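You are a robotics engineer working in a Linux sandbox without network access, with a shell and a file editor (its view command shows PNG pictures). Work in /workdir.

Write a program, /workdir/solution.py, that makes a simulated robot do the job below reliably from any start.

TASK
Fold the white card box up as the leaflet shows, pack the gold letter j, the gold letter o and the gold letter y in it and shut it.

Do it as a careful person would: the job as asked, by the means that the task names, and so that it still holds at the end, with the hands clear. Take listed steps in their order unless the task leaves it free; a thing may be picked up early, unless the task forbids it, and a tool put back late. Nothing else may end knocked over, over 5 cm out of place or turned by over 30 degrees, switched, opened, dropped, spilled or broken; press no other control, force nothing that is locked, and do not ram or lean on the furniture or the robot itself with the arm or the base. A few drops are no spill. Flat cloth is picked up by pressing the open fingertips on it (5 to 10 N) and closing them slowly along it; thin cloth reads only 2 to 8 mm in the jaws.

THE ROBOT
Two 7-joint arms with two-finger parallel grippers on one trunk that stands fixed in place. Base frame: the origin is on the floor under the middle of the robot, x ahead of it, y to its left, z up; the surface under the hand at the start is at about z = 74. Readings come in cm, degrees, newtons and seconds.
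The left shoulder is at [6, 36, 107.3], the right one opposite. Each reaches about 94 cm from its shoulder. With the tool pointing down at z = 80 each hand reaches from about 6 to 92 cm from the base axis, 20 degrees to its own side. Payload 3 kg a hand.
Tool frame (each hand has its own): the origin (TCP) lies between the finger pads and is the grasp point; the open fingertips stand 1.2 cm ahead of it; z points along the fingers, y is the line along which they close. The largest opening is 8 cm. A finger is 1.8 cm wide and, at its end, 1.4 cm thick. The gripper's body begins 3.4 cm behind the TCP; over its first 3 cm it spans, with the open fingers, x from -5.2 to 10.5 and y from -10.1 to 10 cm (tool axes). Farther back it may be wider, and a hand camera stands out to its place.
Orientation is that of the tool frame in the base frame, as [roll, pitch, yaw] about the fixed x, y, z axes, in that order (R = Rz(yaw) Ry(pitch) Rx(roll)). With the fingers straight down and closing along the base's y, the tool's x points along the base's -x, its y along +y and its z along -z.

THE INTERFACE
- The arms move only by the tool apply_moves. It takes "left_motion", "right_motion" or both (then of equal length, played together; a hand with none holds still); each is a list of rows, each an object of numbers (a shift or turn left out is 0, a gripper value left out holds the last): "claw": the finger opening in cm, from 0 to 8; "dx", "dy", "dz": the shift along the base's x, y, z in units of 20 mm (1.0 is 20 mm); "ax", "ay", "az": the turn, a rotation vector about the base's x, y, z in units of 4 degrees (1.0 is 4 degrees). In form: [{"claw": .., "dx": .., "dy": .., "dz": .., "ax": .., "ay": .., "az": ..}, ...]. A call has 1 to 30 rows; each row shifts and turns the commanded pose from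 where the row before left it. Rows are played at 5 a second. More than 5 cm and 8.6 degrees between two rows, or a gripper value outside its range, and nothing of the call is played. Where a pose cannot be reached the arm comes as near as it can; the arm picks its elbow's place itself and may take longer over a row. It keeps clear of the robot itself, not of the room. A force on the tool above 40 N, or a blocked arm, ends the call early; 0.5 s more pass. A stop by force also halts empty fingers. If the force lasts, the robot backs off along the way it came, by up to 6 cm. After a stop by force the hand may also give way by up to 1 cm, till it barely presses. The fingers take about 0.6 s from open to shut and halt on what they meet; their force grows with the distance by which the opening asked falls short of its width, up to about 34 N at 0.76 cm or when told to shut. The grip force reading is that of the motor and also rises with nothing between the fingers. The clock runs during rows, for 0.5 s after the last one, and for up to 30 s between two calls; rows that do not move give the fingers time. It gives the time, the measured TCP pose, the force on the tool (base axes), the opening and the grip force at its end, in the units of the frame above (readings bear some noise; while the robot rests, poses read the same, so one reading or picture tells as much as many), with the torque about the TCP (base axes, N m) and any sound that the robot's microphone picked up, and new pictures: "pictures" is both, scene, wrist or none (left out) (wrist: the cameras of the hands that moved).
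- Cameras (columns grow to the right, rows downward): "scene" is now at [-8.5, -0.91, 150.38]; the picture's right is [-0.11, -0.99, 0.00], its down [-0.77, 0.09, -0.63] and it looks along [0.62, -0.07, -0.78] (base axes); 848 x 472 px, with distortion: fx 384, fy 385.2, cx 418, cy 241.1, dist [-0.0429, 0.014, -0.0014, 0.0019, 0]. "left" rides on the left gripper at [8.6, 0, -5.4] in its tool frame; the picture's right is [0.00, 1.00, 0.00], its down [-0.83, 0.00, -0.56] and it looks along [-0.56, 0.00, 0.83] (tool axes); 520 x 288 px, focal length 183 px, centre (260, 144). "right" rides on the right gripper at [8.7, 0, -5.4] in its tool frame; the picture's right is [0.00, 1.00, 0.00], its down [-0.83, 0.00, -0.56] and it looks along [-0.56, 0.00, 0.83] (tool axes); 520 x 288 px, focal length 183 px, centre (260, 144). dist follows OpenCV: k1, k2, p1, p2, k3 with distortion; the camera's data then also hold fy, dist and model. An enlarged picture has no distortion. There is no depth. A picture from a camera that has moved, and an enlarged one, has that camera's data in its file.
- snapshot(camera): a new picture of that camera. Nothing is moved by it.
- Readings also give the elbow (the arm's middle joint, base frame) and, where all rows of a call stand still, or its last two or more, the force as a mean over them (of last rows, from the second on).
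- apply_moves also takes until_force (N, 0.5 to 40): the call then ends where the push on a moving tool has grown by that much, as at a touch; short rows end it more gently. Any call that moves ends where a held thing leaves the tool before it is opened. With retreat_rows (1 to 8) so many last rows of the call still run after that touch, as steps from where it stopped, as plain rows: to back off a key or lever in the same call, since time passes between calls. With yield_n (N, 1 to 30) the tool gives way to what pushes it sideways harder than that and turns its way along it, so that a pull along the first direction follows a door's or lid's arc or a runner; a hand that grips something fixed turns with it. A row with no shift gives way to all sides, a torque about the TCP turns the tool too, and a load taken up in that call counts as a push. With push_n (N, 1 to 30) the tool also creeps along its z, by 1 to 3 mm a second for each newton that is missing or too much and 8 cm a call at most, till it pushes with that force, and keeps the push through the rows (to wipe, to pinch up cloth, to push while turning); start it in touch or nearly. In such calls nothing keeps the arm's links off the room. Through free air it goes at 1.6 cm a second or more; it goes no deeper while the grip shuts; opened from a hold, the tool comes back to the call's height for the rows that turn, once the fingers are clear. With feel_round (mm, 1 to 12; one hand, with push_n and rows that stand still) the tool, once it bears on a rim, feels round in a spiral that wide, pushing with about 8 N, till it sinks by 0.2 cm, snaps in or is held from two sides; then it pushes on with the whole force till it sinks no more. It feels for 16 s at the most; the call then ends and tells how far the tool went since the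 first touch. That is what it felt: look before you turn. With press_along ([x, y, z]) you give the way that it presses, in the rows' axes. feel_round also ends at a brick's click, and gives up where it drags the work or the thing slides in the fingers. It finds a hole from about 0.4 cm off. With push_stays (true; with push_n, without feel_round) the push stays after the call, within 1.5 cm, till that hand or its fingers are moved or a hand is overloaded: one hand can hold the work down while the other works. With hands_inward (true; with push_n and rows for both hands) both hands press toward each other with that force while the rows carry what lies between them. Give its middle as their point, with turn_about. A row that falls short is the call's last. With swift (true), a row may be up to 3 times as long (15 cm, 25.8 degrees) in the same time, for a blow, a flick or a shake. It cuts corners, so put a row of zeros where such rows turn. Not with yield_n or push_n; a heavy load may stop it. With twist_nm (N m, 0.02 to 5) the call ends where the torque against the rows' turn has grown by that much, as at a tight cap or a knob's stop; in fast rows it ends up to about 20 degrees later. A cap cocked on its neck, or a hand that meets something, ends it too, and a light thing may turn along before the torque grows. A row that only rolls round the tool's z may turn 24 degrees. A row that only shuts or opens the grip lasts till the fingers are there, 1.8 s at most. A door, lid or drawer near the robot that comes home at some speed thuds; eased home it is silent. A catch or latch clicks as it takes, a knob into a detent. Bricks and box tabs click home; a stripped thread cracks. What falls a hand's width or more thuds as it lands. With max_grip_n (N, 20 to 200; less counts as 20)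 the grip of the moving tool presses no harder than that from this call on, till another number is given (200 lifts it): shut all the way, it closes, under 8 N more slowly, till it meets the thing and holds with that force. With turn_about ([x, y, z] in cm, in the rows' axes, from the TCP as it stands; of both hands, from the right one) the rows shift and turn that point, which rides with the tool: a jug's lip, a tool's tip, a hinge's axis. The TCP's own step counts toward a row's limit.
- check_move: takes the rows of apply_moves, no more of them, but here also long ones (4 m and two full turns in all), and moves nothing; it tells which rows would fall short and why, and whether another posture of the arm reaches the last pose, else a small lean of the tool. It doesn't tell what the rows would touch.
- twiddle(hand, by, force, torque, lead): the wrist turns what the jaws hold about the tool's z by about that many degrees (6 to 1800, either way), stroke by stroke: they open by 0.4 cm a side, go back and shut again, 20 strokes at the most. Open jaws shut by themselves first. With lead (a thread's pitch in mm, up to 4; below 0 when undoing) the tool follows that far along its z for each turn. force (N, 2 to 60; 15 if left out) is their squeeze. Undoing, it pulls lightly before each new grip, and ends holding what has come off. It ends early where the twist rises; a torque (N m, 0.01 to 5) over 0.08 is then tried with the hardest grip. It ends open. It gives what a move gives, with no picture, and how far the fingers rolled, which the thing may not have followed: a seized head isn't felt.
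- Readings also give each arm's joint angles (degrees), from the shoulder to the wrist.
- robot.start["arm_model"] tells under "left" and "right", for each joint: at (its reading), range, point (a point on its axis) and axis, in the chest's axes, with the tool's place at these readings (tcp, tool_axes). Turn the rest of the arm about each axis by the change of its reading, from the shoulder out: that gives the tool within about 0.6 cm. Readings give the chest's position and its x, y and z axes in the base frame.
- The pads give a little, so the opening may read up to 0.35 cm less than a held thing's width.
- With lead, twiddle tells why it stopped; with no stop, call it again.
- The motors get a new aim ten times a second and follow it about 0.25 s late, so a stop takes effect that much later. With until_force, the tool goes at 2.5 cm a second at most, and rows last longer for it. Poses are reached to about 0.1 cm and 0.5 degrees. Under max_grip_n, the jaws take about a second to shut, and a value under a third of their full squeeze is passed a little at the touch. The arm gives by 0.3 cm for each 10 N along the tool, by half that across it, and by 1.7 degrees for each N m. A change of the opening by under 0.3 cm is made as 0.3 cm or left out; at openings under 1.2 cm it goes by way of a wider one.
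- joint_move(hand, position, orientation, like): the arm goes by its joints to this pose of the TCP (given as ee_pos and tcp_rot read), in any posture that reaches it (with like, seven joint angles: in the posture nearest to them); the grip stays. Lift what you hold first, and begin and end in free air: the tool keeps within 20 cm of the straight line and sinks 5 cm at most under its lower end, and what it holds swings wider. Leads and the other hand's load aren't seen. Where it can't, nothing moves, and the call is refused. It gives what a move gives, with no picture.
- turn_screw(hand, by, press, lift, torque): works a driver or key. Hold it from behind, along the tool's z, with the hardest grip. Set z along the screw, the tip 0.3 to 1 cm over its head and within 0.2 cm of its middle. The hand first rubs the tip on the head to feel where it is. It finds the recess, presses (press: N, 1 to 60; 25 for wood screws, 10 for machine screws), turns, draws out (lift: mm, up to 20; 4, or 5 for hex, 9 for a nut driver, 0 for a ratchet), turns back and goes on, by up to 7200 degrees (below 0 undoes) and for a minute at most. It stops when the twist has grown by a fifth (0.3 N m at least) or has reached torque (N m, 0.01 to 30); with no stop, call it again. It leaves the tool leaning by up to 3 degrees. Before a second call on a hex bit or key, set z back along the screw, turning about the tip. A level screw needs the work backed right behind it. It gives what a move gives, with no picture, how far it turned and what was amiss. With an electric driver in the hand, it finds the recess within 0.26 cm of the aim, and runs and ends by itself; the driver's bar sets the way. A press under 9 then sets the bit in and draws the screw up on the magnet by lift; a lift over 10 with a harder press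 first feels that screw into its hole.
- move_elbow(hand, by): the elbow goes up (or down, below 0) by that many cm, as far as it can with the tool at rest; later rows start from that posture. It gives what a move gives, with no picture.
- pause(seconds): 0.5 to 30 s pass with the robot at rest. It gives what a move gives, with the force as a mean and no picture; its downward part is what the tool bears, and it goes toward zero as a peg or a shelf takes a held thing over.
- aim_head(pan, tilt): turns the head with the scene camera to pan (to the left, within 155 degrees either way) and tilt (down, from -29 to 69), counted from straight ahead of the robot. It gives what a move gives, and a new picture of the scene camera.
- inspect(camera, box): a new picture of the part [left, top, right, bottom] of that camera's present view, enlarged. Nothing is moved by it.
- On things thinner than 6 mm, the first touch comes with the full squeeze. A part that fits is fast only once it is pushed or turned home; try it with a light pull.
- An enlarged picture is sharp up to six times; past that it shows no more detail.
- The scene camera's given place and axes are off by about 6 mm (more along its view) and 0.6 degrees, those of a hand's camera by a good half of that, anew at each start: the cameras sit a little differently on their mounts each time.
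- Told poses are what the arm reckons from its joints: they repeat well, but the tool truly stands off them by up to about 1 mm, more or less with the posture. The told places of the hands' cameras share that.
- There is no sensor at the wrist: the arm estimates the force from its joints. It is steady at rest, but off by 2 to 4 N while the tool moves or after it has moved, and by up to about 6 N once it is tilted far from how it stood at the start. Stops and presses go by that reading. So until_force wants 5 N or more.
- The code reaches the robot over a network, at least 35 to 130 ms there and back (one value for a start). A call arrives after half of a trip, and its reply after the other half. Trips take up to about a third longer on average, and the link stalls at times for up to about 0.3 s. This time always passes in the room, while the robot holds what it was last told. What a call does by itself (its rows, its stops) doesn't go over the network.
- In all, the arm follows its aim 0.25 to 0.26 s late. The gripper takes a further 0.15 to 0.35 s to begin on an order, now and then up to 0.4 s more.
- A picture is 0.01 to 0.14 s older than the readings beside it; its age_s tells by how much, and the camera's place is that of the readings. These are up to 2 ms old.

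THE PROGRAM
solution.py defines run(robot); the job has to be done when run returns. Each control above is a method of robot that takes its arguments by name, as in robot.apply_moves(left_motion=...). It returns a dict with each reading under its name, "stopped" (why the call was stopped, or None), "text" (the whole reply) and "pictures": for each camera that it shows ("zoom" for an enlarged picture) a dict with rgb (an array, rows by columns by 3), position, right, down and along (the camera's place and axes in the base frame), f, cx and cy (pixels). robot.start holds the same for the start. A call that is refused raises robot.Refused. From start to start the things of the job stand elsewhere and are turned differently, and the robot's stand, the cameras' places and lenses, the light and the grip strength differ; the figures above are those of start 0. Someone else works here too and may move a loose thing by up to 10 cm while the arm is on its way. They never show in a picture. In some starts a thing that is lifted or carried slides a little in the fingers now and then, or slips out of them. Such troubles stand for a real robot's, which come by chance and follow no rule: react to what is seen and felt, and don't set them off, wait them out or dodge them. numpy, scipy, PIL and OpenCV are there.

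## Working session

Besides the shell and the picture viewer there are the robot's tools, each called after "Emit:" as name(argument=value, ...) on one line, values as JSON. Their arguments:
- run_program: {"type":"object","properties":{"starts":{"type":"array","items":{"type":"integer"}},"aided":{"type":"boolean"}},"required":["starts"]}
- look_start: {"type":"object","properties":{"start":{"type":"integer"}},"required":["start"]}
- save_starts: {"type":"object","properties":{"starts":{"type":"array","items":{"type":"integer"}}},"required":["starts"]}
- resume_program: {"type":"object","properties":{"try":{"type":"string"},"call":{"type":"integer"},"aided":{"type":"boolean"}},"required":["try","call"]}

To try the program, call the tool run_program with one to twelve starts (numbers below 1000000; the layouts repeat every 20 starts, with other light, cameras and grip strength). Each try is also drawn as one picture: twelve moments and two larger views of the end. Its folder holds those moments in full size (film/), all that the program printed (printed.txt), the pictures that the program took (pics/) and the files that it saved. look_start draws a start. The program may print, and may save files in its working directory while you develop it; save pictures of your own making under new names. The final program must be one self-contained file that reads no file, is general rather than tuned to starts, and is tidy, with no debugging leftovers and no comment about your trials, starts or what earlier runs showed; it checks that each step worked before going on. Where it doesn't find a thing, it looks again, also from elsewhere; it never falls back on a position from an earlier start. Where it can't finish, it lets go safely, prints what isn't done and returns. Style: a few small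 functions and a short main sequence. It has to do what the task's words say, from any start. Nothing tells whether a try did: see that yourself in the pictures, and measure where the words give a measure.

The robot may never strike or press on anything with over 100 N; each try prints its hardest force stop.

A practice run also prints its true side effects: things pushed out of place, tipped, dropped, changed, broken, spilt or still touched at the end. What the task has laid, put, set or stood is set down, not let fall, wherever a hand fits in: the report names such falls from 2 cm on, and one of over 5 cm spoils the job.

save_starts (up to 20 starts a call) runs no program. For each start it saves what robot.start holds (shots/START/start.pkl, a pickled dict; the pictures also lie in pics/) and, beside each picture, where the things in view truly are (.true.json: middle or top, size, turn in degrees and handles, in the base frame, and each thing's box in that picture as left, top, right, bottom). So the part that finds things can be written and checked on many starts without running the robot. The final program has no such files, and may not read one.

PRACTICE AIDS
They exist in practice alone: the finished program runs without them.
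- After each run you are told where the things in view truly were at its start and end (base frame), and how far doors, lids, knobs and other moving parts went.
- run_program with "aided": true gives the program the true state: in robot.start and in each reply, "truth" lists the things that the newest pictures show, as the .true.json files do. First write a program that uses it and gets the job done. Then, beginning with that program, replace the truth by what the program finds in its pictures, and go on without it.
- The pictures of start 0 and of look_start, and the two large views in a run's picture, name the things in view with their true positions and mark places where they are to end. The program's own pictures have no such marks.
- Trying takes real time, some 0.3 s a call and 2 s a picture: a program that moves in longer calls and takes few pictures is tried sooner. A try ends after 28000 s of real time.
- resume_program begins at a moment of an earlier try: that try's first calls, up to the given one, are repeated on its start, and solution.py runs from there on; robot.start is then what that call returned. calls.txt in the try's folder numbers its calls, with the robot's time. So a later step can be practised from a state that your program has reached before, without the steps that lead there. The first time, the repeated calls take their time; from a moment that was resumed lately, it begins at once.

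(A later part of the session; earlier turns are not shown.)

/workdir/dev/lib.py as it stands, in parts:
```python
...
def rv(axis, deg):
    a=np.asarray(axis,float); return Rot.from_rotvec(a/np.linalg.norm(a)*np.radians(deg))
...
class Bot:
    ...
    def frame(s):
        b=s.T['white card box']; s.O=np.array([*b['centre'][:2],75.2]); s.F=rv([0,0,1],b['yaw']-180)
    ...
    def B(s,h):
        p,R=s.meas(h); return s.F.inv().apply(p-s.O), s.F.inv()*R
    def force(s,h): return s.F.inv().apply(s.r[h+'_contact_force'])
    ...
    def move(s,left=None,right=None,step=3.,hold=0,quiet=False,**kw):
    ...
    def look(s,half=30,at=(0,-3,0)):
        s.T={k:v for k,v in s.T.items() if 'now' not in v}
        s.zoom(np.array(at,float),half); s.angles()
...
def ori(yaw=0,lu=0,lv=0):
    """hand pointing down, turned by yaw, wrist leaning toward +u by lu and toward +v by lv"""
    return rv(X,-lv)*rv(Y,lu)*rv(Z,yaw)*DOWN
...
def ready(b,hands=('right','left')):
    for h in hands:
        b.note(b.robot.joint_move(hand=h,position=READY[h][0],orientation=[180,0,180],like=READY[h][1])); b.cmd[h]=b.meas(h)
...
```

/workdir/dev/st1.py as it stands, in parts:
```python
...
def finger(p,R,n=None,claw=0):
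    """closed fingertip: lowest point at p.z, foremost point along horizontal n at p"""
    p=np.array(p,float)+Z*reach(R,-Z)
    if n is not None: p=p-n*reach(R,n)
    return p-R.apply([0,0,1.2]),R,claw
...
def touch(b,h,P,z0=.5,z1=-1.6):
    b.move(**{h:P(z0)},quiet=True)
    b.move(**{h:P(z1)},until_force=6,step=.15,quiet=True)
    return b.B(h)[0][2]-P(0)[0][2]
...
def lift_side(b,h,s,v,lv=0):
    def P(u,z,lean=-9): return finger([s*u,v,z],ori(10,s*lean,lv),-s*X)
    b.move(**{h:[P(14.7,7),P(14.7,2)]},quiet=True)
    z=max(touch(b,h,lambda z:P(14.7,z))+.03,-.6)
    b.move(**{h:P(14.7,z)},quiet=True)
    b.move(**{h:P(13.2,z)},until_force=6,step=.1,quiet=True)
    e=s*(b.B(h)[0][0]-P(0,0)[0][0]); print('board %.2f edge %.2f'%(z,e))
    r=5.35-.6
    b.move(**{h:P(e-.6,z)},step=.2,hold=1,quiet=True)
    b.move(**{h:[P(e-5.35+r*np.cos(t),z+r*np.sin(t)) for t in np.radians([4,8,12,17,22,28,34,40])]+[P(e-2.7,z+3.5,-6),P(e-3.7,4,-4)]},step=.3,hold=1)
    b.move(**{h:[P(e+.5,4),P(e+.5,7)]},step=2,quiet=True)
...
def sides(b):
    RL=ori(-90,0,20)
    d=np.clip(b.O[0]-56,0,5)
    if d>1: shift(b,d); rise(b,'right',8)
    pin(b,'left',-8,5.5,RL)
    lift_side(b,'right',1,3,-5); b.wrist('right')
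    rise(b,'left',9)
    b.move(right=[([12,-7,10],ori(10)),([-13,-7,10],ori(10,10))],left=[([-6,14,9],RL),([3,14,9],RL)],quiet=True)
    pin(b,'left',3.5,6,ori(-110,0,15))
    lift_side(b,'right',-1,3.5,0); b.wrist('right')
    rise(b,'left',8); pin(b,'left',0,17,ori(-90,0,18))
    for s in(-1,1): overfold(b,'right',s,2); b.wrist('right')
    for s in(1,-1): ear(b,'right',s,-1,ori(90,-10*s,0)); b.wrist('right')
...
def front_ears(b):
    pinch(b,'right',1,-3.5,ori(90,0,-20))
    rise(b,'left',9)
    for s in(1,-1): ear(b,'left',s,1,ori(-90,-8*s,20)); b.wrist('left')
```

Emit:
run_program(starts=[0], aided=true)

```text
start 0: the program ran to its end; ended at 126 s after 61 calls; force stops 0; side effects: letter box is still touched; letter box left side is still touched; picture: runs/033_start0/film.png
truly, at the start (base frame, cm): white card box middle [56.5, -11.9, 75.3], turned 177.0 degrees; gold letter j middle [72.7, 12.4, 76.0], turned -86.0 degrees; white card box inside top [56.5, -12.1, 75.5], turned 177.0 degrees; gold letter o middle [58.1, 14.6, 76.0], turned -97.0 degrees; gold letter y middle [49.2, 15.1, 76.0], turned -148.0 degrees; white card box right side middle [45.2, -11.4, 75.3], turned to -0.0 degrees (shut 90.0, open 0.0); white card box right back ear middle [44.7, -22.1, 75.3], turned to 0.0 degrees (shut 90.0, open 0.0); white card box back wall middle [56.0, -22.7, 75.3], turned to -0.0 degrees (shut 90.0, open 0.0); red t-shirt middle [76.0, 37.5, 77.6], its own corners (two of the hem, then the upper outer ends) [[75.6, 45.4, 74.5], [76.4, 38.2, 74.5], [66.2, 32.6, 74.5], [83.7, 43.0, 74.5]], the middle of its top edge [73.7, 29.1, 74.9], 20% lying open; shirt basket middle [75.1, 37.8, 78.0], turned -180.0 degrees; white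 card box right front ear middle [45.7, -0.6, 75.3], turned to -0.0 degrees (shut 90.0, open 0.0); white card box right lid wing middle [45.3, -32.9, 75.3], turned to 0.0 degrees (shut 90.0, open 0.0); white card box front wall middle [57.0, -1.1, 75.3], turned to -0.0 degrees (shut 90.0, open 0.0); white card box lid middle [55.5, -33.0, 75.3], turned to 0.0 degrees (shut 90.0, open 0.0); white card box left side middle [67.8, -12.5, 75.3], turned to -0.0 degrees (shut 90.0, open 0.0); packing board middle [67.2, -15.1, 74.6], turned -93.0 degrees
truly, at the end (base frame, cm): white card box middle [56.8, -12.0, 75.3], turned 178.0 degrees; gold letter j middle [72.7, 12.4, 76.0], turned -86.0 degrees; white card box inside top [56.8, -12.2, 75.5], turned 178.0 degrees; gold letter o middle [58.1, 14.5, 76.0], turned -97.0 degrees; gold letter y middle [49.2, 15.1, 76.0], turned -148.0 degrees; packing board middle [67.2, -15.1, 74.6], turned -93.0 degrees; white card box left side middle [68.1, -12.5, 75.4], turned to 0.1 degrees (shut 90.0, open 0.0); white card box left back ear middle [67.6, -23.2, 75.4], turned to 0.1 degrees (shut 90.0, open 0.0); white card box right front ear middle [46.0, -0.8, 75.4], turned to 0.5 degrees (shut 90.0, open 0.0); white card box front wall middle [57.3, -1.2, 75.4], turned to 0.0 degrees (shut 90.0, open 0.0); white card box wall top middle [57.4, 1.8, 75.4], turned to -0.2 degrees (shut 90.0, open 0.0); white card box back wall middle [56.3, -22.8, 75.3], turned to 0.1 degrees (shut 90.0, open 0.0); white card box inner wall middle [57.5, 4.7, 75.4], turned to 0.2 degrees (shut 90.0, open 0.0); white card box left front ear middle [68.6, -1.7, 75.4], turned to 0.2 degrees (shut 90.0, open 0.0); white card box right side middle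 [45.5, -11.5, 75.4], turned to 0.1 degrees (shut 90.0, open 0.0); white card box left lid wing middle [66.1, -33.9, 75.3], turned to 0.0 degrees (shut 90.0, open 0.0)
truly, parts that move: white card box right side turns from 90 (shut) to 0 (open) degrees: -0 at the start, -0.1 to 0.1 on the way, 0.1 at the end; white card box right back ear turns from 90 (shut) to 0 (open) degrees: 0 at the start, 0 to 0.1 on the way, 0.1 at the end; white card box back wall turns from 90 (shut) to 0 (open) degrees: -0 at the start, -0.1 to 0.1 on the way, 0.1 at the end; white card box right front ear turns from 90 (shut) to 0 (open) degrees: -0 at the start, -0 to 0.5 on the way, 0.5 at the end; white card box right lid wing turns from 90 (shut) to 0 (open) degrees: 0 at the start, 0 to 0 on the way, 0 at the end; white card box front wall turns from 90 (shut) to 0 (open) degrees: -0 at the start, -0 to 0.2 on the way, 0 at the end; white card box lid turns from 90 (shut) to 0 (open) degrees: 0 at the start, 0 to 0 on the way, -0 at the end; white card box left side turns from 90 (shut) to 0 (open) degrees: -0 at the start, -0 to 1.5 on the way, 0.1 at the end
board 0.17 edge 13.97
[32] right at [11.23  2.95  5.32] err [-0.08  0.06 -0.05] 0.4deg F [-0.38  1.58  1.  ] gap 0.0
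     [([56.4, -12.0, 75.4], 177.0, 0)]
   SHORT left [ 0.03  0.19 -1.22]
board 0.12 edge 13.88
   SHORT right [-0.3   0.06 -0.13]
[59] right at [-11.51   3.56   5.15] err [-0.3   0.06 -0.13] 0.9deg F [-0.46  1.08  0.5 ] gap 0.0
     [([56.7, -12.0, 75.4], 177.0, 0)]
   SHORT left [-0.21  0.11 -1.23]
[74] right at [-6.28  1.73  4.42] err [-0.02 -0.1  -0.02] 0.2deg F [-1.86  1.1  -0.2 ] gap 0.0
     [([56.7, -12.0, 75.4], 177.0, 0)]
[84] right at [6.16 1.72 4.28] err [ 0.06 -0.11  0.04] 0.4deg F [-2.03  0.59  1.9 ] gap 0.0
     [([56.7, -12.0, 75.4], 177.0, 0)]
[93] right at [ 4.67 -6.43  4.88] err [ 0.02 -0.13 -0.  ] 0.2deg F [-1.22  0.44  0.2 ] gap 0.0
     [([56.7, -12.0, 75.4], 177.0, 0)]
[101] right at [-4.65 -6.42  4.88] err [-0.   -0.11 -0.  ] 0.2deg F [-0.36 -0.72  0.3 ] gap 0.0
     [([56.7, -12.0, 75.4], 177.0, 0)]
[107] right at [ 8.63 -3.6   4.04] err [-0.02 -0.1   0.04] 0.3deg F [-2.53  2.47  0.  ] gap 0.0
[109] right at [ 8.62 -3.71  1.85] err [-0.01 -0.11 -2.19] 0.2deg F [-4.19 -0.22  7.5 ] gap 0.0
   SHORT left [-0.2   0.13 -1.13]
[116] left at [4.72 6.61 4.89] err [-0.02 -0.06  0.07] 0.5deg F [-0.71  0.16  0.9 ] gap 0.0
     [([56.8, -12.0, 75.3], 177.0, 0)]
[124] left at [-4.74  6.61  4.85] err [ 0.   -0.05  0.03] 0.4deg F [-1.79 -0.19  0.5 ] gap 0.0
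     [([56.8, -12.0, 75.3], 178.0, 0)]
     [([56.8, -12.0, 75.3], 178.0, 0)]
```

```bash
cd /workdir; cut -c1-150 runs/033_start0/calls.txt | sed -n 1,34p; grep -n "board\|right at" runs/03[01]_start0/printed.txt | head -30; tail -32 runs/031_start0/solution.py
```

```text
1 3.8 s joint_move
2 7.2 s joint_move
3 10.8 s apply_moves
4 12.7 s apply_moves
5 14.7 s apply_moves
6 18.8 s apply_moves
7 19.6 s apply_moves
8 21.0 s apply_moves
9 21.8 s apply_moves
10 24.8 s apply_moves
11 26.4 s apply_moves
12 32.0 s apply_moves
13 33.5 s apply_moves
14 33.6 s snapshot
15 34.8 s apply_moves
16 38.7 s apply_moves
17 40.5 s apply_moves
18 41.9 s apply_moves
19 43.9 s apply_moves
20 45.8 s apply_moves
21 46.6 s apply_moves
22 48.2 s apply_moves
23 49.0 s apply_moves
24 52.1 s apply_moves
25 53.7 s apply_moves
26 59.2 s apply_moves
27 60.8 s apply_moves
28 60.8 s snapshot
29 62.0 s apply_moves
30 64.0 s apply_moves
31 66.0 s apply_moves
32 67.9 s apply_moves
33 69.1 s apply_moves
34 73.9 s apply_moves
    for h in hands:
        b.note(b.robot.joint_move(hand=h,position=READY[h][0],orientation=[180,0,180],like=READY[h][1])); b.cmd[h]=b.meas(h)
def brief(t):
    if 'every row' in t: return 'ok'
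    return ' | '.join(f"{h[0]}{r} {w[:22]} {d}" for h,r,w,d in re.findall(r'(left|right) hand would fall short:.*?row (\d+)[^(]*\((?:row \d+: )?(?:the arm )?([^;]*);[^\d]*([\d.]+)',t,re.S)) or t[:300]
def run(robot):
    b=Bot(robot); b.O=np.array([56.5,-12,75.2]); b.F=rv(Z,-3)
    def trial(name,R0,off,G,v,pre,A=(3,6,9,11.5),follow=0):
        def P(u,z,a=0):
            R=rv(Y,a*follow)*R0; return (tip([-u,v,z],R,off),R,G)
        b.move(left=[P(14.5,2),P(14.5,.4)],quiet=True)
        b.move(left=P(14.5,-.4),until_force=6,step=.15,quiet=True)
        z=b.B('left')[0][2]-P(0,0)[0][2]+.03
        b.move(left=P(14.5,z),quiet=True)
        b.move(left=P(13,z),until_force=6,step=.1,quiet=True)
        e=-(b.B('left')[0][0]-P(0,0)[0][0]); print(name,pre,'z %.2f e %.2f'%(z,e)); out=[]
        for a in (0,)+A:
            t=np.radians(a); dz=5.35*np.sin(t)
            b.move(left=P(e-pre-5.35*(1-np.cos(t)),z+dz,a),step=.2,quiet=True)
            r=robot.snapshot(camera='left'); a=[t['now'] for t in r['truth'] if t['name'].endswith('right side')][0]
            f=b.force('left')
            out.append('%.1f P%.0f,%.1f'%(a,-f[0],f[2]))
            if -f[0]<3.5: break
        print('   ',' | '.join(out))
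        b.move(left=[P(e+.5,z+dz),P(e+.5,3)],quiet=True)
    trial('x1 yaw-8',ori(-8,1,-2),(-.9,-5.35,1.2),8,-3,.6)
    trial('x1 yaw+8',ori(8,1,-2),(-.9,-5.35,1.2),8,-3,.6)
    trial('x1 yaw-25',ori(-25,1,2),(-.9,5.35,1.2),8,-1,.6)
    trial('x2 lowpre',ori(0,1),(-.9,0,1.2),8,0,.35)
    trial('x2 hipre',ori(0,1),(-.9,0,1.2),8,0,.9)
    trial('x1 in8',ori(0,8,-1.5),(-.9,-5.35,1.2),8,-4,.6,A=(3,6,9,12,15,18,21,25,30))
    trial('x1 follow',ori(0,4,-1.5),(-.9,-5.35,1.2),8,-4,.6,A=(3,6,9,12,15,18),follow=.7)
```

```bash
cd /workdir; cat dev/st1.py - <<'E' | dev/mk.sh
def run(robot):
    b=Bot(robot); b.O=np.array([56.5,-12,75.2]); b.F=rv(Z,-3); h='right'; s=-1; v=3.5
    def trial(yaw,lean,lv=0,pre=.6,A=(2,4,6,9,12)):
        def P(u,z): return finger([s*u,v,z],ori(yaw,s*lean,lv),-s*X)
        b.move(right=P(14.5,2),quiet=True)
        z=touch(b,h,lambda z:P(14.5,z),.5,-.5)+.03
        b.move(right=P(14.5,z),quiet=True)
        b.move(right=P(13,z),until_force=6,step=.1,quiet=True)
        e=s*(b.B(h)[0][0]-P(0,0)[0][0]); out=[]
        for a in (0,)+A:
            t=np.radians(a); dz=5.35*np.sin(t)
            b.move(right=P(e-pre-5.35*(1-np.cos(t)),z+dz),step=.2,quiet=True)
            r=robot.snapshot(camera='right'); a=[t['now'] for t in r['truth'] if t['name'].endswith('right side')] or [-9]
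            f=b.force(h); d=b.B(h)[0]-P(e,0)[0]
            out.append('%.1f P%.0f,%.1f z%.2f'%(a[0],-f[0],f[2],d[2]))
            if -f[0]<3.5: break
        print(yaw,lean,lv,pre,'z %.2f e %.2f'%(z,e),' | '.join(out))
        b.move(right=[P(e+.5,z+dz),P(e+.5,3)],quiet=True)
    trial(10,-9); trial(10,-4); trial(20,-9); trial(20,-4); trial(20,-4,2);trial(20,-4,-2); trial(20,0); trial(30,-4)
E
```

```text
(no output)
```

Emit:
resume_program(try="033_start0", call=20, aided=true)

```text
start 0: the program ran to its end; ended at 141 s after 114 calls; force stops 0; side effects: letter box is still touched; picture: runs/034_start0/film.png
truly, at the start (base frame, cm): white card box middle [56.5, -11.9, 75.3], turned 177.0 degrees; gold letter j middle [72.7, 12.4, 76.0], turned -86.0 degrees; white card box inside top [56.5, -12.1, 75.5], turned 177.0 degrees; gold letter o middle [58.1, 14.6, 76.0], turned -97.0 degrees; gold letter y middle [49.2, 15.1, 76.0], turned -148.0 degrees; white card box right side middle [45.2, -11.4, 75.3], turned to -0.0 degrees (shut 90.0, open 0.0); white card box right back ear middle [44.7, -22.1, 75.3], turned to 0.0 degrees (shut 90.0, open 0.0); white card box back wall middle [56.0, -22.7, 75.3], turned to -0.0 degrees (shut 90.0, open 0.0); red t-shirt middle [76.0, 37.5, 77.6], its own corners (two of the hem, then the upper outer ends) [[75.6, 45.4, 74.5], [76.4, 38.2, 74.5], [66.2, 32.6, 74.5], [83.7, 43.0, 74.5]], the middle of its top edge [73.7, 29.1, 74.9], 20% lying open; shirt basket middle [75.1, 37.8, 78.0], turned -180.0 degrees; white card box right front ear middle [45.7, -0.6, 75.3], turned to -0.0 degrees (shut 90.0, open 0.0); white card box right lid wing middle [45.3, -32.9, 75.3], turned to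 0.0 degrees (shut 90.0, open 0.0); white card box front wall middle [57.0, -1.1, 75.3], turned to -0.0 degrees (shut 90.0, open 0.0); white card box lid middle [55.5, -33.0, 75.3], turned to 0.0 degrees (shut 90.0, open 0.0); white card box left side middle [67.8, -12.5, 75.3], turned to -0.0 degrees (shut 90.0, open 0.0); packing board middle [67.2, -15.1, 74.6], turned -93.0 degrees
truly, at the end (base frame, cm): white card box middle [57.0, -12.0, 75.3], turned 179.0 degrees; gold letter j middle [72.7, 12.4, 76.0], turned -86.0 degrees; white card box inside top [57.0, -12.1, 75.5], turned 179.0 degrees; gold letter o middle [58.1, 14.5, 76.0], turned -97.0 degrees; gold letter y middle [49.2, 15.1, 76.0], turned -148.0 degrees; white card box front wall middle [57.2, -1.1, 75.4], turned to 0.1 degrees (shut 90.0, open 0.0); white card box right side middle [45.7, -11.7, 75.3], turned to 0.0 degrees (shut 90.0, open 0.0); white card box wall top middle [57.3, 1.8, 75.4], turned to -0.0 degrees (shut 90.0, open 0.0); white card box right front ear middle [45.9, -1.0, 75.4], turned to 0.5 degrees (shut 90.0, open 0.0); white card box left side middle [68.3, -12.2, 75.4], turned to 0.1 degrees (shut 90.0, open 0.0); white card box left front ear middle [68.5, -1.5, 75.4], turned to 0.0 degrees (shut 90.0, open 0.0); packing board middle [67.2, -15.1, 74.6], turned -93.0 degrees; white card box inner wall middle [57.4, 4.8, 75.4], turned to -0.0 degrees (shut 90.0, open 0.0); white card box right back ear middle [45.4, -22.5, 75.4], turned to 0.1 degrees (shut 90.0, open 0.0); white card box back wall middle [56.7, -22.8, 75.3], turned to -0.0 degrees (shut 90.0, open 0.0); white card box left back ear middle [68.0, -23.0, 75.4], turned to -0.0 degrees (shut 90.0,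 open 0.0)
truly, parts that move: white card box right side turns from 90 (shut) to 0 (open) degrees: -0 at the start, -0.1 to 11.3 on the way, 0 at the end; white card box right back ear turns from 90 (shut) to 0 (open) degrees: 0 at the start, 0 to 0.1 on the way, 0.1 at the end; white card box back wall turns from 90 (shut) to 0 (open) degrees: -0 at the start, -0.1 to -0 on the way, -0 at the end; white card box right front ear turns from 90 (shut) to 0 (open) degrees: -0 at the start, -0 to 0.5 on the way, 0.5 at the end; white card box right lid wing turns from 90 (shut) to 0 (open) degrees: 0 at the start, 0 to 0 on the way, 0 at the end; white card box front wall turns from 90 (shut) to 0 (open) degrees: -0 at the start, -0 to 0.1 on the way, 0.1 at the end; white card box lid turns from 90 (shut) to 0 (open) degrees: 0 at the start, 0 to 0 on the way, 0 at the end; white card box left side turns from 90 (shut) to 0 (open) degrees: -0 at the start, -0 to 1.5 on the way, 0.1 at the end
10 -9 0 0.6 z 0.10 e 14.21 0.0 P7,0.7 z0.13 | 0.9 P6,0.3 z0.22 | 2.7 P5,-0.1 z0.39 | 4.7 P8,-0.6 z0.56 | 7.6 P7,0.7 z0.85 | 10.7 P7,0.0 z1.11
10 -4 0 0.6 z 0.11 e 13.81 0.0 P12,1.0 z0.09 | 1.6 P12,0.7 z0.24 | 3.2 P12,1.3 z0.39 | 5.3 P10,0.9 z0.59 | 8.1 P12,0.0 z0.83 | 10.5 P9,-1.4 z1.08
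20 -9 0 0.6 z 0.11 e 14.16 0.0 P2,0.0 z0.11
20 -4 0 0.6 z 0.13 e 13.64 0.0 P12,1.7 z0.13 | 0.9 P12,0.8 z0.20 | 3.2 P12,0.6 z0.42 | 4.6 P12,0.7 z0.55 | 7.6 P13,0.5 z0.80 | 10.6 P11,1.3 z1.07
20 -4 2 0.6 z 0.11 e 14.20 0.0 P2,1.0 z0.09
20 -4 -2 0.6 z 0.11 e 13.51 0.0 P15,2.5 z0.08 | 0.6 P15,0.7 z0.13 | 3.1 P13,1.2 z0.38 | 5.6 P12,-0.8 z0.62 | 7.8 P12,-1.1 z0.82 | 10.5 P11,-1.7 z1.05
20 0 0 0.6 z 0.14 e 13.47 0.0 P15,1.5 z0.14 | 1.7 P13,-0.4 z0.29 | 4.0 P14,-0.2 z0.48 | 5.9 P11,0.2 z0.67 | 8.4 P13,-0.6 z0.86 | 11.3 P15,-1.2 z1.13
30 -4 0 0.6 z 0.10 e 14.14 0.0 P2,0.8 z0.12
```

```bash
cd /workdir; cat dev/st1.py - <<'E' | dev/mk.sh
def run(robot):
    b=Bot(robot); b.O=np.array([56.5,-12,75.2]); b.F=rv(Z,-3); h='right'; s=-1; v=3.5
    def trial(yaw,lean,lv=0,pre=.6,A=((4,8),(12,),(15,),(18,),(22,),(28,),(34,40))):
        def P(u,z): return finger([s*u,v,z],ori(yaw,s*lean,lv),-s*X)
        b.move(right=P(14.5,2),quiet=True)
        z=touch(b,h,lambda z:P(14.5,z),.5,-.5)+.06
        b.move(right=P(14.5,z),quiet=True)
        b.move(right=P(13,z),until_force=7,step=.1,quiet=True)
        e=s*(b.B(h)[0][0]-P(0,0)[0][0]); out=[]; r=5.35-pre
        for aa in ((0,),)+A:
            b.move(right=[P(e-5.35+r*np.cos(t),z+r*np.sin(t)) for t in np.radians(aa)],step=.3,quiet=True)
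            rr=robot.snapshot(camera='right'); a=[t['now'] for t in rr['truth'] if t['name'].endswith('right side')] or [-9]
            f=b.force(h); d=b.B(h)[0]-P(e,0)[0]
            out.append('%.1f P%.0f,%.1f z%.2f'%(a[0],-f[0],f[2],d[2]))
            if -f[0]<3.5: break
        print(yaw,lean,lv,pre,'z %.2f e %.2f'%(z,e),' | '.join(out))
        b.move(right=[P(e+.5,d[2]),P(e+.5,4)],quiet=True)
        return a[0]>10
    trial(10,-9) or trial(10,-4) or trial(20,-9) or trial(15,-4) or trial(20,-4)
E
```

```text
(no output)
```

Emit:
resume_program(try="033_start0", call=20, aided=true)

```text
start 0: the program ran to its end; ended at 92 s after 58 calls; force stops 0; side effects: letter box is still touched; picture: runs/035_start0/film.png
truly, at the start (base frame, cm): white card box middle [56.5, -11.9, 75.3], turned 177.0 degrees; gold letter j middle [72.7, 12.4, 76.0], turned -86.0 degrees; white card box inside top [56.5, -12.1, 75.5], turned 177.0 degrees; gold letter o middle [58.1, 14.6, 76.0], turned -97.0 degrees; gold letter y middle [49.2, 15.1, 76.0], turned -148.0 degrees; white card box right side middle [45.2, -11.4, 75.3], turned to -0.0 degrees (shut 90.0, open 0.0); white card box right back ear middle [44.7, -22.1, 75.3], turned to 0.0 degrees (shut 90.0, open 0.0); white card box back wall middle [56.0, -22.7, 75.3], turned to -0.0 degrees (shut 90.0, open 0.0); red t-shirt middle [76.0, 37.5, 77.6], its own corners (two of the hem, then the upper outer ends) [[75.6, 45.4, 74.5], [76.4, 38.2, 74.5], [66.2, 32.6, 74.5], [83.7, 43.0, 74.5]], the middle of its top edge [73.7, 29.1, 74.9], 20% lying open; shirt basket middle [75.1, 37.8, 78.0], turned -180.0 degrees; white card box right front ear middle [45.7, -0.6, 75.3], turned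 to -0.0 degrees (shut 90.0, open 0.0); white card box right lid wing middle [45.3, -32.9, 75.3], turned to 0.0 degrees (shut 90.0, open 0.0); white card box front wall middle [57.0, -1.1, 75.3], turned to -0.0 degrees (shut 90.0, open 0.0); white card box lid middle [55.5, -33.0, 75.3], turned to 0.0 degrees (shut 90.0, open 0.0); white card box left side middle [67.8, -12.5, 75.3], turned to -0.0 degrees (shut 90.0, open 0.0); packing board middle [67.2, -15.1, 74.6], turned -93.0 degrees
truly, at the end (base frame, cm): white card box middle [57.0, -12.0, 75.3], turned 178.0 degrees; white card box inside top [57.0, -12.2, 75.5], turned 178.0 degrees; gold letter o middle [58.1, 14.5, 76.0], turned -97.0 degrees; gold letter y middle [49.2, 15.1, 76.0], turned -148.0 degrees; white card box front wall middle [57.3, -1.2, 75.4], turned to 0.1 degrees (shut 90.0, open 0.0); white card box right side middle [45.8, -11.7, 76.0], turned to 13.3 degrees (shut 90.0, open 0.0); white card box wall top middle [57.4, 1.8, 75.4], turned to -0.0 degrees (shut 90.0, open 0.0); white card box right front ear middle [46.1, -0.9, 76.0], turned to 0.5 degrees (shut 90.0, open 0.0); white card box left front ear middle [68.6, -1.6, 75.4], turned to 0.1 degrees (shut 90.0, open 0.0); white card box left side middle [68.3, -12.3, 75.4], turned to 0.1 degrees (shut 90.0, open 0.0); packing board middle [67.2, -15.1, 74.6], turned -93.0 degrees; white card box inner wall middle [57.5, 4.8, 75.4], turned to -0.0 degrees (shut 90.0, open 0.0); white card box right back ear middle [45.5, -22.4, 76.0], turned to 0.1 degrees (shut 90.0, open 0.0); white card box back wall middle [56.7, -22.8, 75.3], turned to -0.0 degrees (shut 90.0, open 0.0); white card box left back ear middle [68.0, -23.1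, 75.4], turned to -0.0 degrees (shut 90.0, open 0.0); box leaflet middle [82.8, -15.9, 88.5], turned -93.0 degrees
truly, parts that move: white card box right side turns from 90 (shut) to 0 (open) degrees: -0 at the start, -0 to 37.5 on the way, 13.3 at the end; white card box right back ear turns from 90 (shut) to 0 (open) degrees: 0 at the start, 0 to 0.1 on the way, 0.1 at the end; white card box back wall turns from 90 (shut) to 0 (open) degrees: -0 at the start, -0.1 to -0 on the way, -0 at the end; white card box right front ear turns from 90 (shut) to 0 (open) degrees: -0 at the start, -0 to 0.5 on the way, 0.5 at the end; white card box right lid wing turns from 90 (shut) to 0 (open) degrees: 0 at the start, 0 to 0 on the way, 0 at the end; white card box front wall turns from 90 (shut) to 0 (open) degrees: -0 at the start, -0 to 0.1 on the way, 0.1 at the end; white card box lid turns from 90 (shut) to 0 (open) degrees: 0 at the start, 0 to 0 on the way, 0 at the end; white card box left side turns from 90 (shut) to 0 (open) degrees: -0 at the start, -0 to 0.1 on the way, 0.1 at the end
10 -9 0 0.6 z 0.16 e 13.83 0.0 P11,1.6 z0.13 | 6.7 P11,-1.2 z0.74 | 9.2 P12,-0.9 z0.95 | 11.7 P12,-0.7 z1.18 | 14.2 P13,-0.7 z1.43 | 0.0 P2,0.1 z1.89
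10 -4 0 0.6 z 0.14 e 13.65 -0.0 P15,4.2 z0.13 | 5.4 P12,1.2 z0.65 | 9.5 P12,0.0 z1.01 | 11.4 P11,-0.6 z1.20 | 13.8 P13,0.3 z1.43 | 0.0 P2,-0.4 z1.88
20 -9 0 0.6 z 0.16 e 13.53 0.2 P12,2.3 z0.13 | 7.1 P15,1.6 z0.74 | 9.9 P13,-0.2 z1.00 | 12.5 P13,-1.0 z1.23 | 15.3 P13,-0.4 z1.46 | 19.5 P11,0.6 z1.81 | 25.1 P13,0.1 z2.31 | 37.5 P12,4.3 z3.24
```

```bash
cd /workdir
python3 - <<'E'
s=open('dev/st1.py').read()
s=s.replace("def P(u,z,lean=-9): return finger([s*u,v,z],ori(10,s*lean,lv),-s*X)","def P(u,z,lean=-8): return finger([s*u,v,z],ori(22,s*lean,lv),-s*X)")
s=s.replace("np.clip(b.O[0]-56,0,5)","np.clip(b.O[0]-56,2.5,5)").replace("+.03,-.6)","+.06,-.6)").replace("until_force=6,step=.1,","until_force=7,step=.1,")
s=s.replace("([-13,-7,10],ori(10,10))","([-11,-5,12],ori(20,12))").replace("lift_side(b,'right',1,3,-5)","lift_side(b,'right',1,3,0)")
open('dev/st1.py','w').write(s)
E
cat dev/st1.py - <<'E' | dev/mk.sh
def run(robot):
    b=Bot(robot); b.frame(); ready(b)
    sides(b); front_ears(b); b.look()
E
python3 dev/fake.py 10 3 16 12 6 15 0
```

```text
10 arms 1.0@sides:162hh | leaf 0.8@sides:156r | reach 3.1@sides:156r | joint 9.4@sides:161l2
3 arms 1.0@sides:162hh | leaf 0.8@sides:156r | reach 4.8@sides:161l | joint 10.3@sides:161l2
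16 arms 1.0@sides:162hh | leaf 0.8@sides:156r | reach 1.9@sides:156r | joint 11.7@sides:161l2
12 arms 1.0@sides:162hh | leaf 0.9@sides:156r | reach 19.0@sides:161l | joint 1.6@sides:165r4 2.8@sides:164r4
6 arms 1.0@sides:162hh | leaf 0.9@sides:156r | reach 19.5@sides:158r | joint 8.7@sides:165r4
15 arms 1.0@sides:162hh | leaf 0.9@sides:156r | reach 15.9@sides:158r | joint 16.6@sides:165r4
0 arms 1.0@sides:162hh | leaf 0.8@sides:156r | reach 10.9@sides:158r | joint 15.3@sides:161l2
```

Emit:
run_program(starts=[0], aided=true)

```text
start 0: the program ran to its end; ended at 136 s after 66 calls; force stops 0; side effects: letter box is still touched; picture: runs/036_start0/film.png
truly, at the start (base frame, cm): white card box middle [56.5, -11.9, 75.3], turned 177.0 degrees; gold letter j middle [72.7, 12.4, 76.0], turned -86.0 degrees; white card box inside top [56.5, -12.1, 75.5], turned 177.0 degrees; gold letter o middle [58.1, 14.6, 76.0], turned -97.0 degrees; gold letter y middle [49.2, 15.1, 76.0], turned -148.0 degrees; white card box right side middle [45.2, -11.4, 75.3], turned to -0.0 degrees (shut 90.0, open 0.0); white card box right back ear middle [44.7, -22.1, 75.3], turned to 0.0 degrees (shut 90.0, open 0.0); white card box back wall middle [56.0, -22.7, 75.3], turned to -0.0 degrees (shut 90.0, open 0.0); red t-shirt middle [76.0, 37.5, 77.6], its own corners (two of the hem, then the upper outer ends) [[75.6, 45.4, 74.5], [76.4, 38.2, 74.5], [66.2, 32.6, 74.5], [83.7, 43.0, 74.5]], the middle of its top edge [73.7, 29.1, 74.9], 20% lying open; shirt basket middle [75.1, 37.8, 78.0], turned -180.0 degrees; white card box right front ear middle [45.7, -0.6, 75.3], turned to -0.0 degrees (shut 90.0, open 0.0); white card box right lid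 wing middle [45.3, -32.9, 75.3], turned to 0.0 degrees (shut 90.0, open 0.0); white card box front wall middle [57.0, -1.1, 75.3], turned to -0.0 degrees (shut 90.0, open 0.0); white card box lid middle [55.5, -33.0, 75.3], turned to 0.0 degrees (shut 90.0, open 0.0); white card box left side middle [67.8, -12.5, 75.3], turned to -0.0 degrees (shut 90.0, open 0.0); packing board middle [67.2, -15.1, 74.6], turned -93.0 degrees
truly, at the end (base frame, cm): white card box middle [56.1, -11.1, 75.3], turned -178.0 degrees; gold letter j middle [72.7, 12.4, 76.0], turned -86.0 degrees; white card box inside top [56.1, -11.3, 75.5], turned -178.0 degrees; gold letter o middle [58.1, 14.5, 76.0], turned -97.0 degrees; gold letter y middle [49.2, 15.1, 76.0], turned -148.0 degrees; packing board middle [67.2, -15.1, 74.6], turned -93.0 degrees; white card box right front ear middle [48.6, -2.7, 78.9], turned to 72.0 degrees (shut 90.0, open 0.0); white card box left side middle [67.4, -10.7, 75.3], turned to 0.1 degrees (shut 90.0, open 0.0); white card box left back ear middle [67.8, -21.4, 75.4], turned to 0.6 degrees (shut 90.0, open 0.0); white card box back wall middle [56.5, -21.9, 75.3], turned to 0.1 degrees (shut 90.0, open 0.0); white card box front wall middle [55.6, -0.3, 75.4], turned to 0.0 degrees (shut 90.0, open 0.0); white card box wall top middle [55.5, 2.7, 75.4], turned to -0.5 degrees (shut 90.0, open 0.0); white card box inner wall middle [55.4, 5.6, 75.4], turned to 0.4 degrees (shut 90.0, open 0.0); white card box right side middle [46.4, -11.5, 77.8], turned to 66.9 degrees (shut 90.0, open 0.0); white card box left front ear middle [66.9, 0.1, 75.4], turned to 1.2 degrees (shut 90.0, open 0.0); white card box right back ear middle [46.8, -22.3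, 77.8], turned to 0.6 degrees (shut 90.0, open 0.0)
truly, parts that move: white card box right side turns from 90 (shut) to 0 (open) degrees: -0 at the start, -0.2 to 136.7 on the way, 66.9 at the end; white card box right back ear turns from 90 (shut) to 0 (open) degrees: 0 at the start, -2.4 to 2.2 on the way, 0.6 at the end; white card box back wall turns from 90 (shut) to 0 (open) degrees: -0 at the start, -0.1 to 0.1 on the way, 0.1 at the end; white card box right front ear turns from 90 (shut) to 0 (open) degrees: -0 at the start, -2.3 to 139.3 on the way, 72 at the end; white card box right lid wing turns from 90 (shut) to 0 (open) degrees: 0 at the start, 0 to 0.1 on the way, 0.1 at the end; white card box front wall turns from 90 (shut) to 0 (open) degrees: -0 at the start, -0.1 to 0.1 on the way, 0 at the end; white card box lid turns from 90 (shut) to 0 (open) degrees: 0 at the start, 0 to 0 on the way, 0 at the end; white card box left side turns from 90 (shut) to 0 (open) degrees: -0 at the start, -0 to 0.8 on the way, 0.1 at the end
board 0.20 edge 13.92
[42] right at [11.34  3.03  5.24] err [-0.13  0.03 -0.05] 0.8deg F [-1.32  0.33  1.  ] gap 0.0
     [([53.9, -11.9, 75.4], 177.0, 0)]
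   SHORT left [-0.01  0.16 -1.02]
board -0.60 edge 13.98
[69] right at [-11.69   3.58   5.45] err [-0.16  0.08  0.16] 0.1deg F [-7.24 -1.38  5.2 ] gap 0.0
    rs=32 [([54.1, -11.8, 75.3], 177.0, 0)]
   SHORT left [-0.17  0.02 -1.3 ]
[84] right at [-6.32  1.84  4.41] err [-0.06  0.01 -0.03] 0.4deg F [-6.86  0.94  1.5 ] gap 0.0
    rbe=-1 rfe=-1 rs=71 [([54.4, -11.8, 75.3], 178.0, 0)]
[94] right at [6.16 1.85 4.21] err [ 0.05  0.02 -0.03] 0.5deg F [-0.16  1.09  1.1 ] gap 0.0
    rfe=-1 rs=71 [([54.3, -11.8, 75.3], 177.0, 0)]
[103] right at [ 4.7  -6.39  4.82] err [ 0.05 -0.09 -0.06] 0.5deg F [-2.38 -0.43 -0.6 ] gap 0.0
    rfe=-1 [([54.3, -11.8, 75.3], 177.0, 0)]
[111] right at [-4.56 -6.41  4.82] err [ 0.08 -0.1  -0.06] 0.2deg F [-2.34 -1.12  3.3 ] gap 0.0
    lfe=1 rfe=-1 rs=73 [([56.1, -11.1, 75.4], -177.0, 0)]
[117] right at [ 8.7  -3.53  3.95] err [ 0.05 -0.03 -0.05] 0.2deg F [-0.98  1.45  0.3 ] gap 0.0
[119] right at [ 8.79 -3.56  1.83] err [ 0.09 -0.03 -2.12] 0.1deg F [-3.24 -1.27 10.  ] gap 0.0
   SHORT left [-0.35 -0.13 -1.14]
[126] left at [4.76 6.6  4.86] err [ 0.01 -0.07  0.04] 0.5deg F [-1.14  0.74 -0.1 ] gap 0.0
    lfe=1 rfe=-1 rs=72 [([56.0, -11.1, 75.3], -178.0, 0)]
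[135] left at [-4.68  6.64  4.91] err [ 0.07 -0.02  0.09] 0.5deg F [-1.57  1.32  1.8 ] gap 0.0
    lfe=1 rfe=72 rs=67 [([56.1, -11.1, 75.3], -178.0, 0)]
    lfe=1 rfe=72 rs=67 [([56.1, -11.1, 75.3], -178.0, 0)]
```

```bash
cd /workdir; cat dev/st1.py - <<'E' | dev/mk.sh
def run(robot):
    b=Bot(robot); b.O=np.array([56.5,-12,75.2]); b.F=rv(Z,-3); h='right'; s=-1; v=3
    def state():
        rr=robot.snapshot(camera='right'); return [t['now'] for t in rr['truth'] if t['name'].endswith('right side')][0]
    def trial(yaw,lean,c,pre=.55):
        def P(u,z): return finger([s*u,v,z],ori(yaw,s*lean,0),-s*X)
        b.move(right=P(14.6,3),quiet=True)
        a0=np.radians(state()); z=.07+c
        b.move(right=P(14.6,z+5.35*np.sin(a0)),quiet=True)
        b.move(right=P(12.5,z+5.35*np.sin(a0)),until_force=7,step=.1,quiet=True)
        e=s*(b.B(h)[0][0]-P(0,0)[0][0])+5.35*(1-np.cos(a0)); r=5.35-pre; out=[]; z+=pre*np.sin(a0)
        for t in [a0]+list(np.arange(a0+.04,np.radians(27),.05)):
            b.move(right=P(e-5.35+r*np.cos(t),z+r*np.sin(t)),step=.3,quiet=True)
            f=b.force(h); d=b.B(h)[0]-P(e,0)[0]; out.append(-f[0])
            if -f[0]<4: break
        print(yaw,lean,c,'a0 %.1f e %.2f P %.0f'%(np.degrees(a0),e,np.median(out)),'LOST at %.0f'%np.degrees(t) if out[-1]<4 else 'held')
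        b.move(right=[P(e-5.35+r*np.cos(a0),z+r*np.sin(a0)) if out[-1]>=4 else P(e-.6,d[2]),P(e+.6,z+r*np.sin(a0)+(0 if out[-1]>=4 else 2))],quiet=True)
    for yaw in(0,10,20,30,45,60,90):
        for lean in(0,-8):
            for c in(.04,.13): trial(yaw,lean,c)
E
```

```text
(no output)
```

Emit:
resume_program(try="033_start0", call=20, aided=true)

```text
start 0: the program ran to its end; ended at 300 s after 188 calls; force stops 2, the hardest at 40 N; side effects: letter box front is still touched; picture: runs/037_start0/film.png
truly, at the start (base frame, cm): white card box middle [56.5, -11.9, 75.3], turned 177.0 degrees; gold letter j middle [72.7, 12.4, 76.0], turned -86.0 degrees; white card box inside top [56.5, -12.1, 75.5], turned 177.0 degrees; gold letter o middle [58.1, 14.6, 76.0], turned -97.0 degrees; gold letter y middle [49.2, 15.1, 76.0], turned -148.0 degrees; white card box right side middle [45.2, -11.4, 75.3], turned to -0.0 degrees (shut 90.0, open 0.0); white card box right back ear middle [44.7, -22.1, 75.3], turned to 0.0 degrees (shut 90.0, open 0.0); white card box back wall middle [56.0, -22.7, 75.3], turned to -0.0 degrees (shut 90.0, open 0.0); red t-shirt middle [76.0, 37.5, 77.6], its own corners (two of the hem, then the upper outer ends) [[75.6, 45.4, 74.5], [76.4, 38.2, 74.5], [66.2, 32.6, 74.5], [83.7, 43.0, 74.5]], the middle of its top edge [73.7, 29.1, 74.9], 20% lying open; shirt basket middle [75.1, 37.8, 78.0], turned -180.0 degrees; white card box right front ear middle [45.7, -0.6, 75.3], turned to -0.0 degrees (shut 90.0, open 0.0); white card box right lid wing middle [45.3, -32.9, 75.3], turned to 0.0 degrees (shut 90.0, open 0.0); white card box front wall middle [57.0, -1.1, 75.3], turned to -0.0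 degrees (shut 90.0, open 0.0); white card box lid middle [55.5, -33.0, 75.3], turned to 0.0 degrees (shut 90.0, open 0.0); white card box left side middle [67.8, -12.5, 75.3], turned to -0.0 degrees (shut 90.0, open 0.0); packing board middle [67.2, -15.1, 74.6], turned -93.0 degrees
truly, at the end (base frame, cm): white card box middle [59.5, -13.0, 75.3], turned 176.0 degrees; white card box inside top [59.5, -13.2, 75.5], turned 176.0 degrees; gold letter o middle [58.1, 14.5, 76.0], turned -97.0 degrees; gold letter y middle [49.2, 15.1, 76.0], turned -148.0 degrees; white card box front wall middle [60.2, -2.2, 75.3], turned to 0.0 degrees (shut 90.0, open 0.0); white card box wall top middle [60.4, 0.8, 75.4], turned to 0.0 degrees (shut 90.0, open 0.0); white card box right side middle [48.2, -12.2, 75.3], turned to 0.0 degrees (shut 90.0, open 0.0); white card box right front ear middle [49.0, -1.5, 75.4], turned to 0.4 degrees (shut 90.0, open 0.0); white card box inner wall middle [60.6, 3.7, 75.4], turned to -0.0 degrees (shut 90.0, open 0.0); packing board middle [67.2, -15.1, 74.6], turned -93.0 degrees; white card box left front ear middle [71.5, -3.1, 75.4], turned to -0.0 degrees (shut 90.0, open 0.0); white card box left side middle [70.8, -13.8, 75.4], turned to 0.3 degrees (shut 90.0, open 0.0); white card box right back ear middle [47.5, -23.0, 75.4], turned to 0.0 degrees (shut 90.0, open 0.0); white card box back wall middle [58.7, -23.8, 75.3], turned to -0.0 degrees (shut 90.0, open 0.0); white card box left back ear middle [70.0, -24.5, 75.4], turned to 0.0 degrees (shut 90.0, open 0.0); box leaflet middle [82.8, -15.9, 88.5], turned -93.0 degrees
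truly, parts that move: white card box right side turns from 90 (shut) to 0 (open) degrees: -0 at the start, -0 to 13.5 on the way, 0 at the end; white card box right back ear turns from 90 (shut) to 0 (open) degrees: 0 at the start, 0 to 0.1 on the way, 0 at the end; white card box back wall turns from 90 (shut) to 0 (open) degrees: -0 at the start, -0 to -0 on the way, -0 at the end; white card box right front ear turns from 90 (shut) to 0 (open) degrees: -0 at the start, -0 to 0.5 on the way, 0.4 at the end; white card box right lid wing turns from 90 (shut) to 0 (open) degrees: 0 at the start, 0 to 0 on the way, 0 at the end; white card box front wall turns from 90 (shut) to 0 (open) degrees: -0 at the start, -0 to 0.1 on the way, 0 at the end; white card box lid turns from 90 (shut) to 0 (open) degrees: 0 at the start, 0 to 0 on the way, 0 at the end; white card box left side turns from 90 (shut) to 0 (open) degrees: -0 at the start, -0 to 0.3 on the way, 0.3 at the end
0 0 0.04 a0 0.0 e 13.90 P 12 LOST at 8
0 0 0.13 a0 1.0 e 13.72 P 12 LOST at 9
0 -8 0.04 a0 0.7 e 13.67 P 13 LOST at 20
0 -8 0.13 a0 0.0 e 13.58 P 14 LOST at 19
   STOP stopped in row 1 (right hand): the force on the tool passed its limit  []
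10 0 0.04 a0 0.0 e 13.63 P 3 LOST at 0
10 0 0.13 a0 0.0 e 12.48 P 3 LOST at 0
10 -8 0.04 a0 -0.0 e 12.35 P 3 LOST at -0
10 -8 0.13 a0 -0.0 e 12.32 P 2 LOST at -0
   STOP stopped in row 1 (right hand): the force on the tool passed its limit  []
20 0 0.04 a0 0.0 e 12.43 P 1 LOST at 0
20 0 0.13 a0 0.0 e 12.30 P 1 LOST at 0
   SHORT right [ 0.21  0.26 -0.01]
20 -8 0.04 a0 0.0 e 12.29 P 1 LOST at 0
20 -8 0.13 a0 0.0 e 12.39 P 1 LOST at 0
   SHORT right [0.21 0.3  0.  ]
30 0 0.04 a0 0.0 e 12.29 P 1 LOST at 0
30 0 0.13 a0 0.0 e 12.38 P 2 LOST at 0
   SHORT right [0.26 0.2  0.02]
30 -8 0.04 a0 0.0 e 12.32 P 1 LOST at 0
30 -8 0.13 a0 0.0 e 12.45 P 2 LOST at 0
45 0 0.04 a0 0.0 e 12.48 P 3 LOST at 0
45 0 0.13 a0 0.0 e 12.43 P 1 LOST at 0
45 -8 0.04 a0 0.0 e 12.41 P 2 LOST at 0
45 -8 0.13 a0 0.0 e 12.41 P 2 LOST at 0
   SHORT right [0.2  0.27 0.02]
60 0 0.04 a0 0.0 e 12.30 P 0 LOST at 0
60 0 0.13 a0 0.0 e 12.36 P 1 LOST at 0
   SHORT right [ 0.18  0.27 -0.01]
60 -8 0.04 a0 0.0 e 12.34 P 3 LOST at 0
60 -8 0.13 a0 0.0 e 12.38 P 1 LOST at 0
   SHORT right [0.22 0.2  0.02]
90 0 0.04 a0 0.0 e 12.28 P 2 LOST at 0
90 0 0.13 a0 0.0 e 12.37 P 1 LOST at 0
   SHORT right [0.19 0.24 0.03]
90 -8 0.04 a0 0.0 e 12.31 P 1 LOST at 0
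90 -8 0.13 a0 0.0 e 12.42 P 1 LOST at 0
```

```bash
cd /workdir; cat dev/st1.py - <<'E' | dev/mk.sh
def run(robot):
    b=Bot(robot); b.O=np.array([56.5,-12,75.2]); b.F=rv(Z,-3); h='right'; s=-1; v=3.5
    def state():
        rr=robot.snapshot(camera='right'); return [t['now'] for t in rr['truth'] if t['name'].endswith('right side')][0]
    def trial(yaw,lean,pre):
        def P(u,z): return finger([s*u,v,z],ori(yaw,s*lean,0),-s*X)
        b.move(right=P(14.6,3),quiet=True)
        a0=np.radians(state()); z=.17
        b.move(right=P(14.6,z+5.35*np.sin(a0)),quiet=True)
        b.move(right=P(12.5,z+5.35*np.sin(a0)),until_force=7,step=.1,quiet=True)
        e=s*(b.B(h)[0][0]-P(0,0)[0][0])+5.35*(1-np.cos(a0)); r=5.35-pre; out=[]; z+=pre*np.sin(a0)
        for t in [a0]+list(np.arange(a0+.04,np.radians(24),.04)):
            b.move(right=P(e-5.35+r*np.cos(t),z+r*np.sin(t)),step=.3,quiet=True)
            f=b.force(h); d=b.B(h)[0]-P(e,0)[0]; er=s*(b.B(h)[0][0]-P(e-5.35+r*np.cos(t),0)[0][0]); out.append(-f[0])
            if -f[0]<3 and er<.1: break
        a=state()
        print(yaw,lean,pre,'a0 %.1f e %.2f P %.0f'%(np.degrees(a0),e,np.median(out)),'t %.0f now %.0f'%(np.degrees(t),a),'LOST' if a<12 else '')
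        b.move(right=[P(e-5.35+r*np.cos(a0),z+r*np.sin(a0)) if a>12 else P(e-.6,d[2]+.3),P(e+.6,z+r*np.sin(a0)+(0 if a>12 else 2))],quiet=True)
    for yaw in(10,20,30,45,60,90):
        for lean in(-2,-8):
            for pre in(.25,.6): trial(yaw,lean,pre)
E
```

```text
(no output)
```

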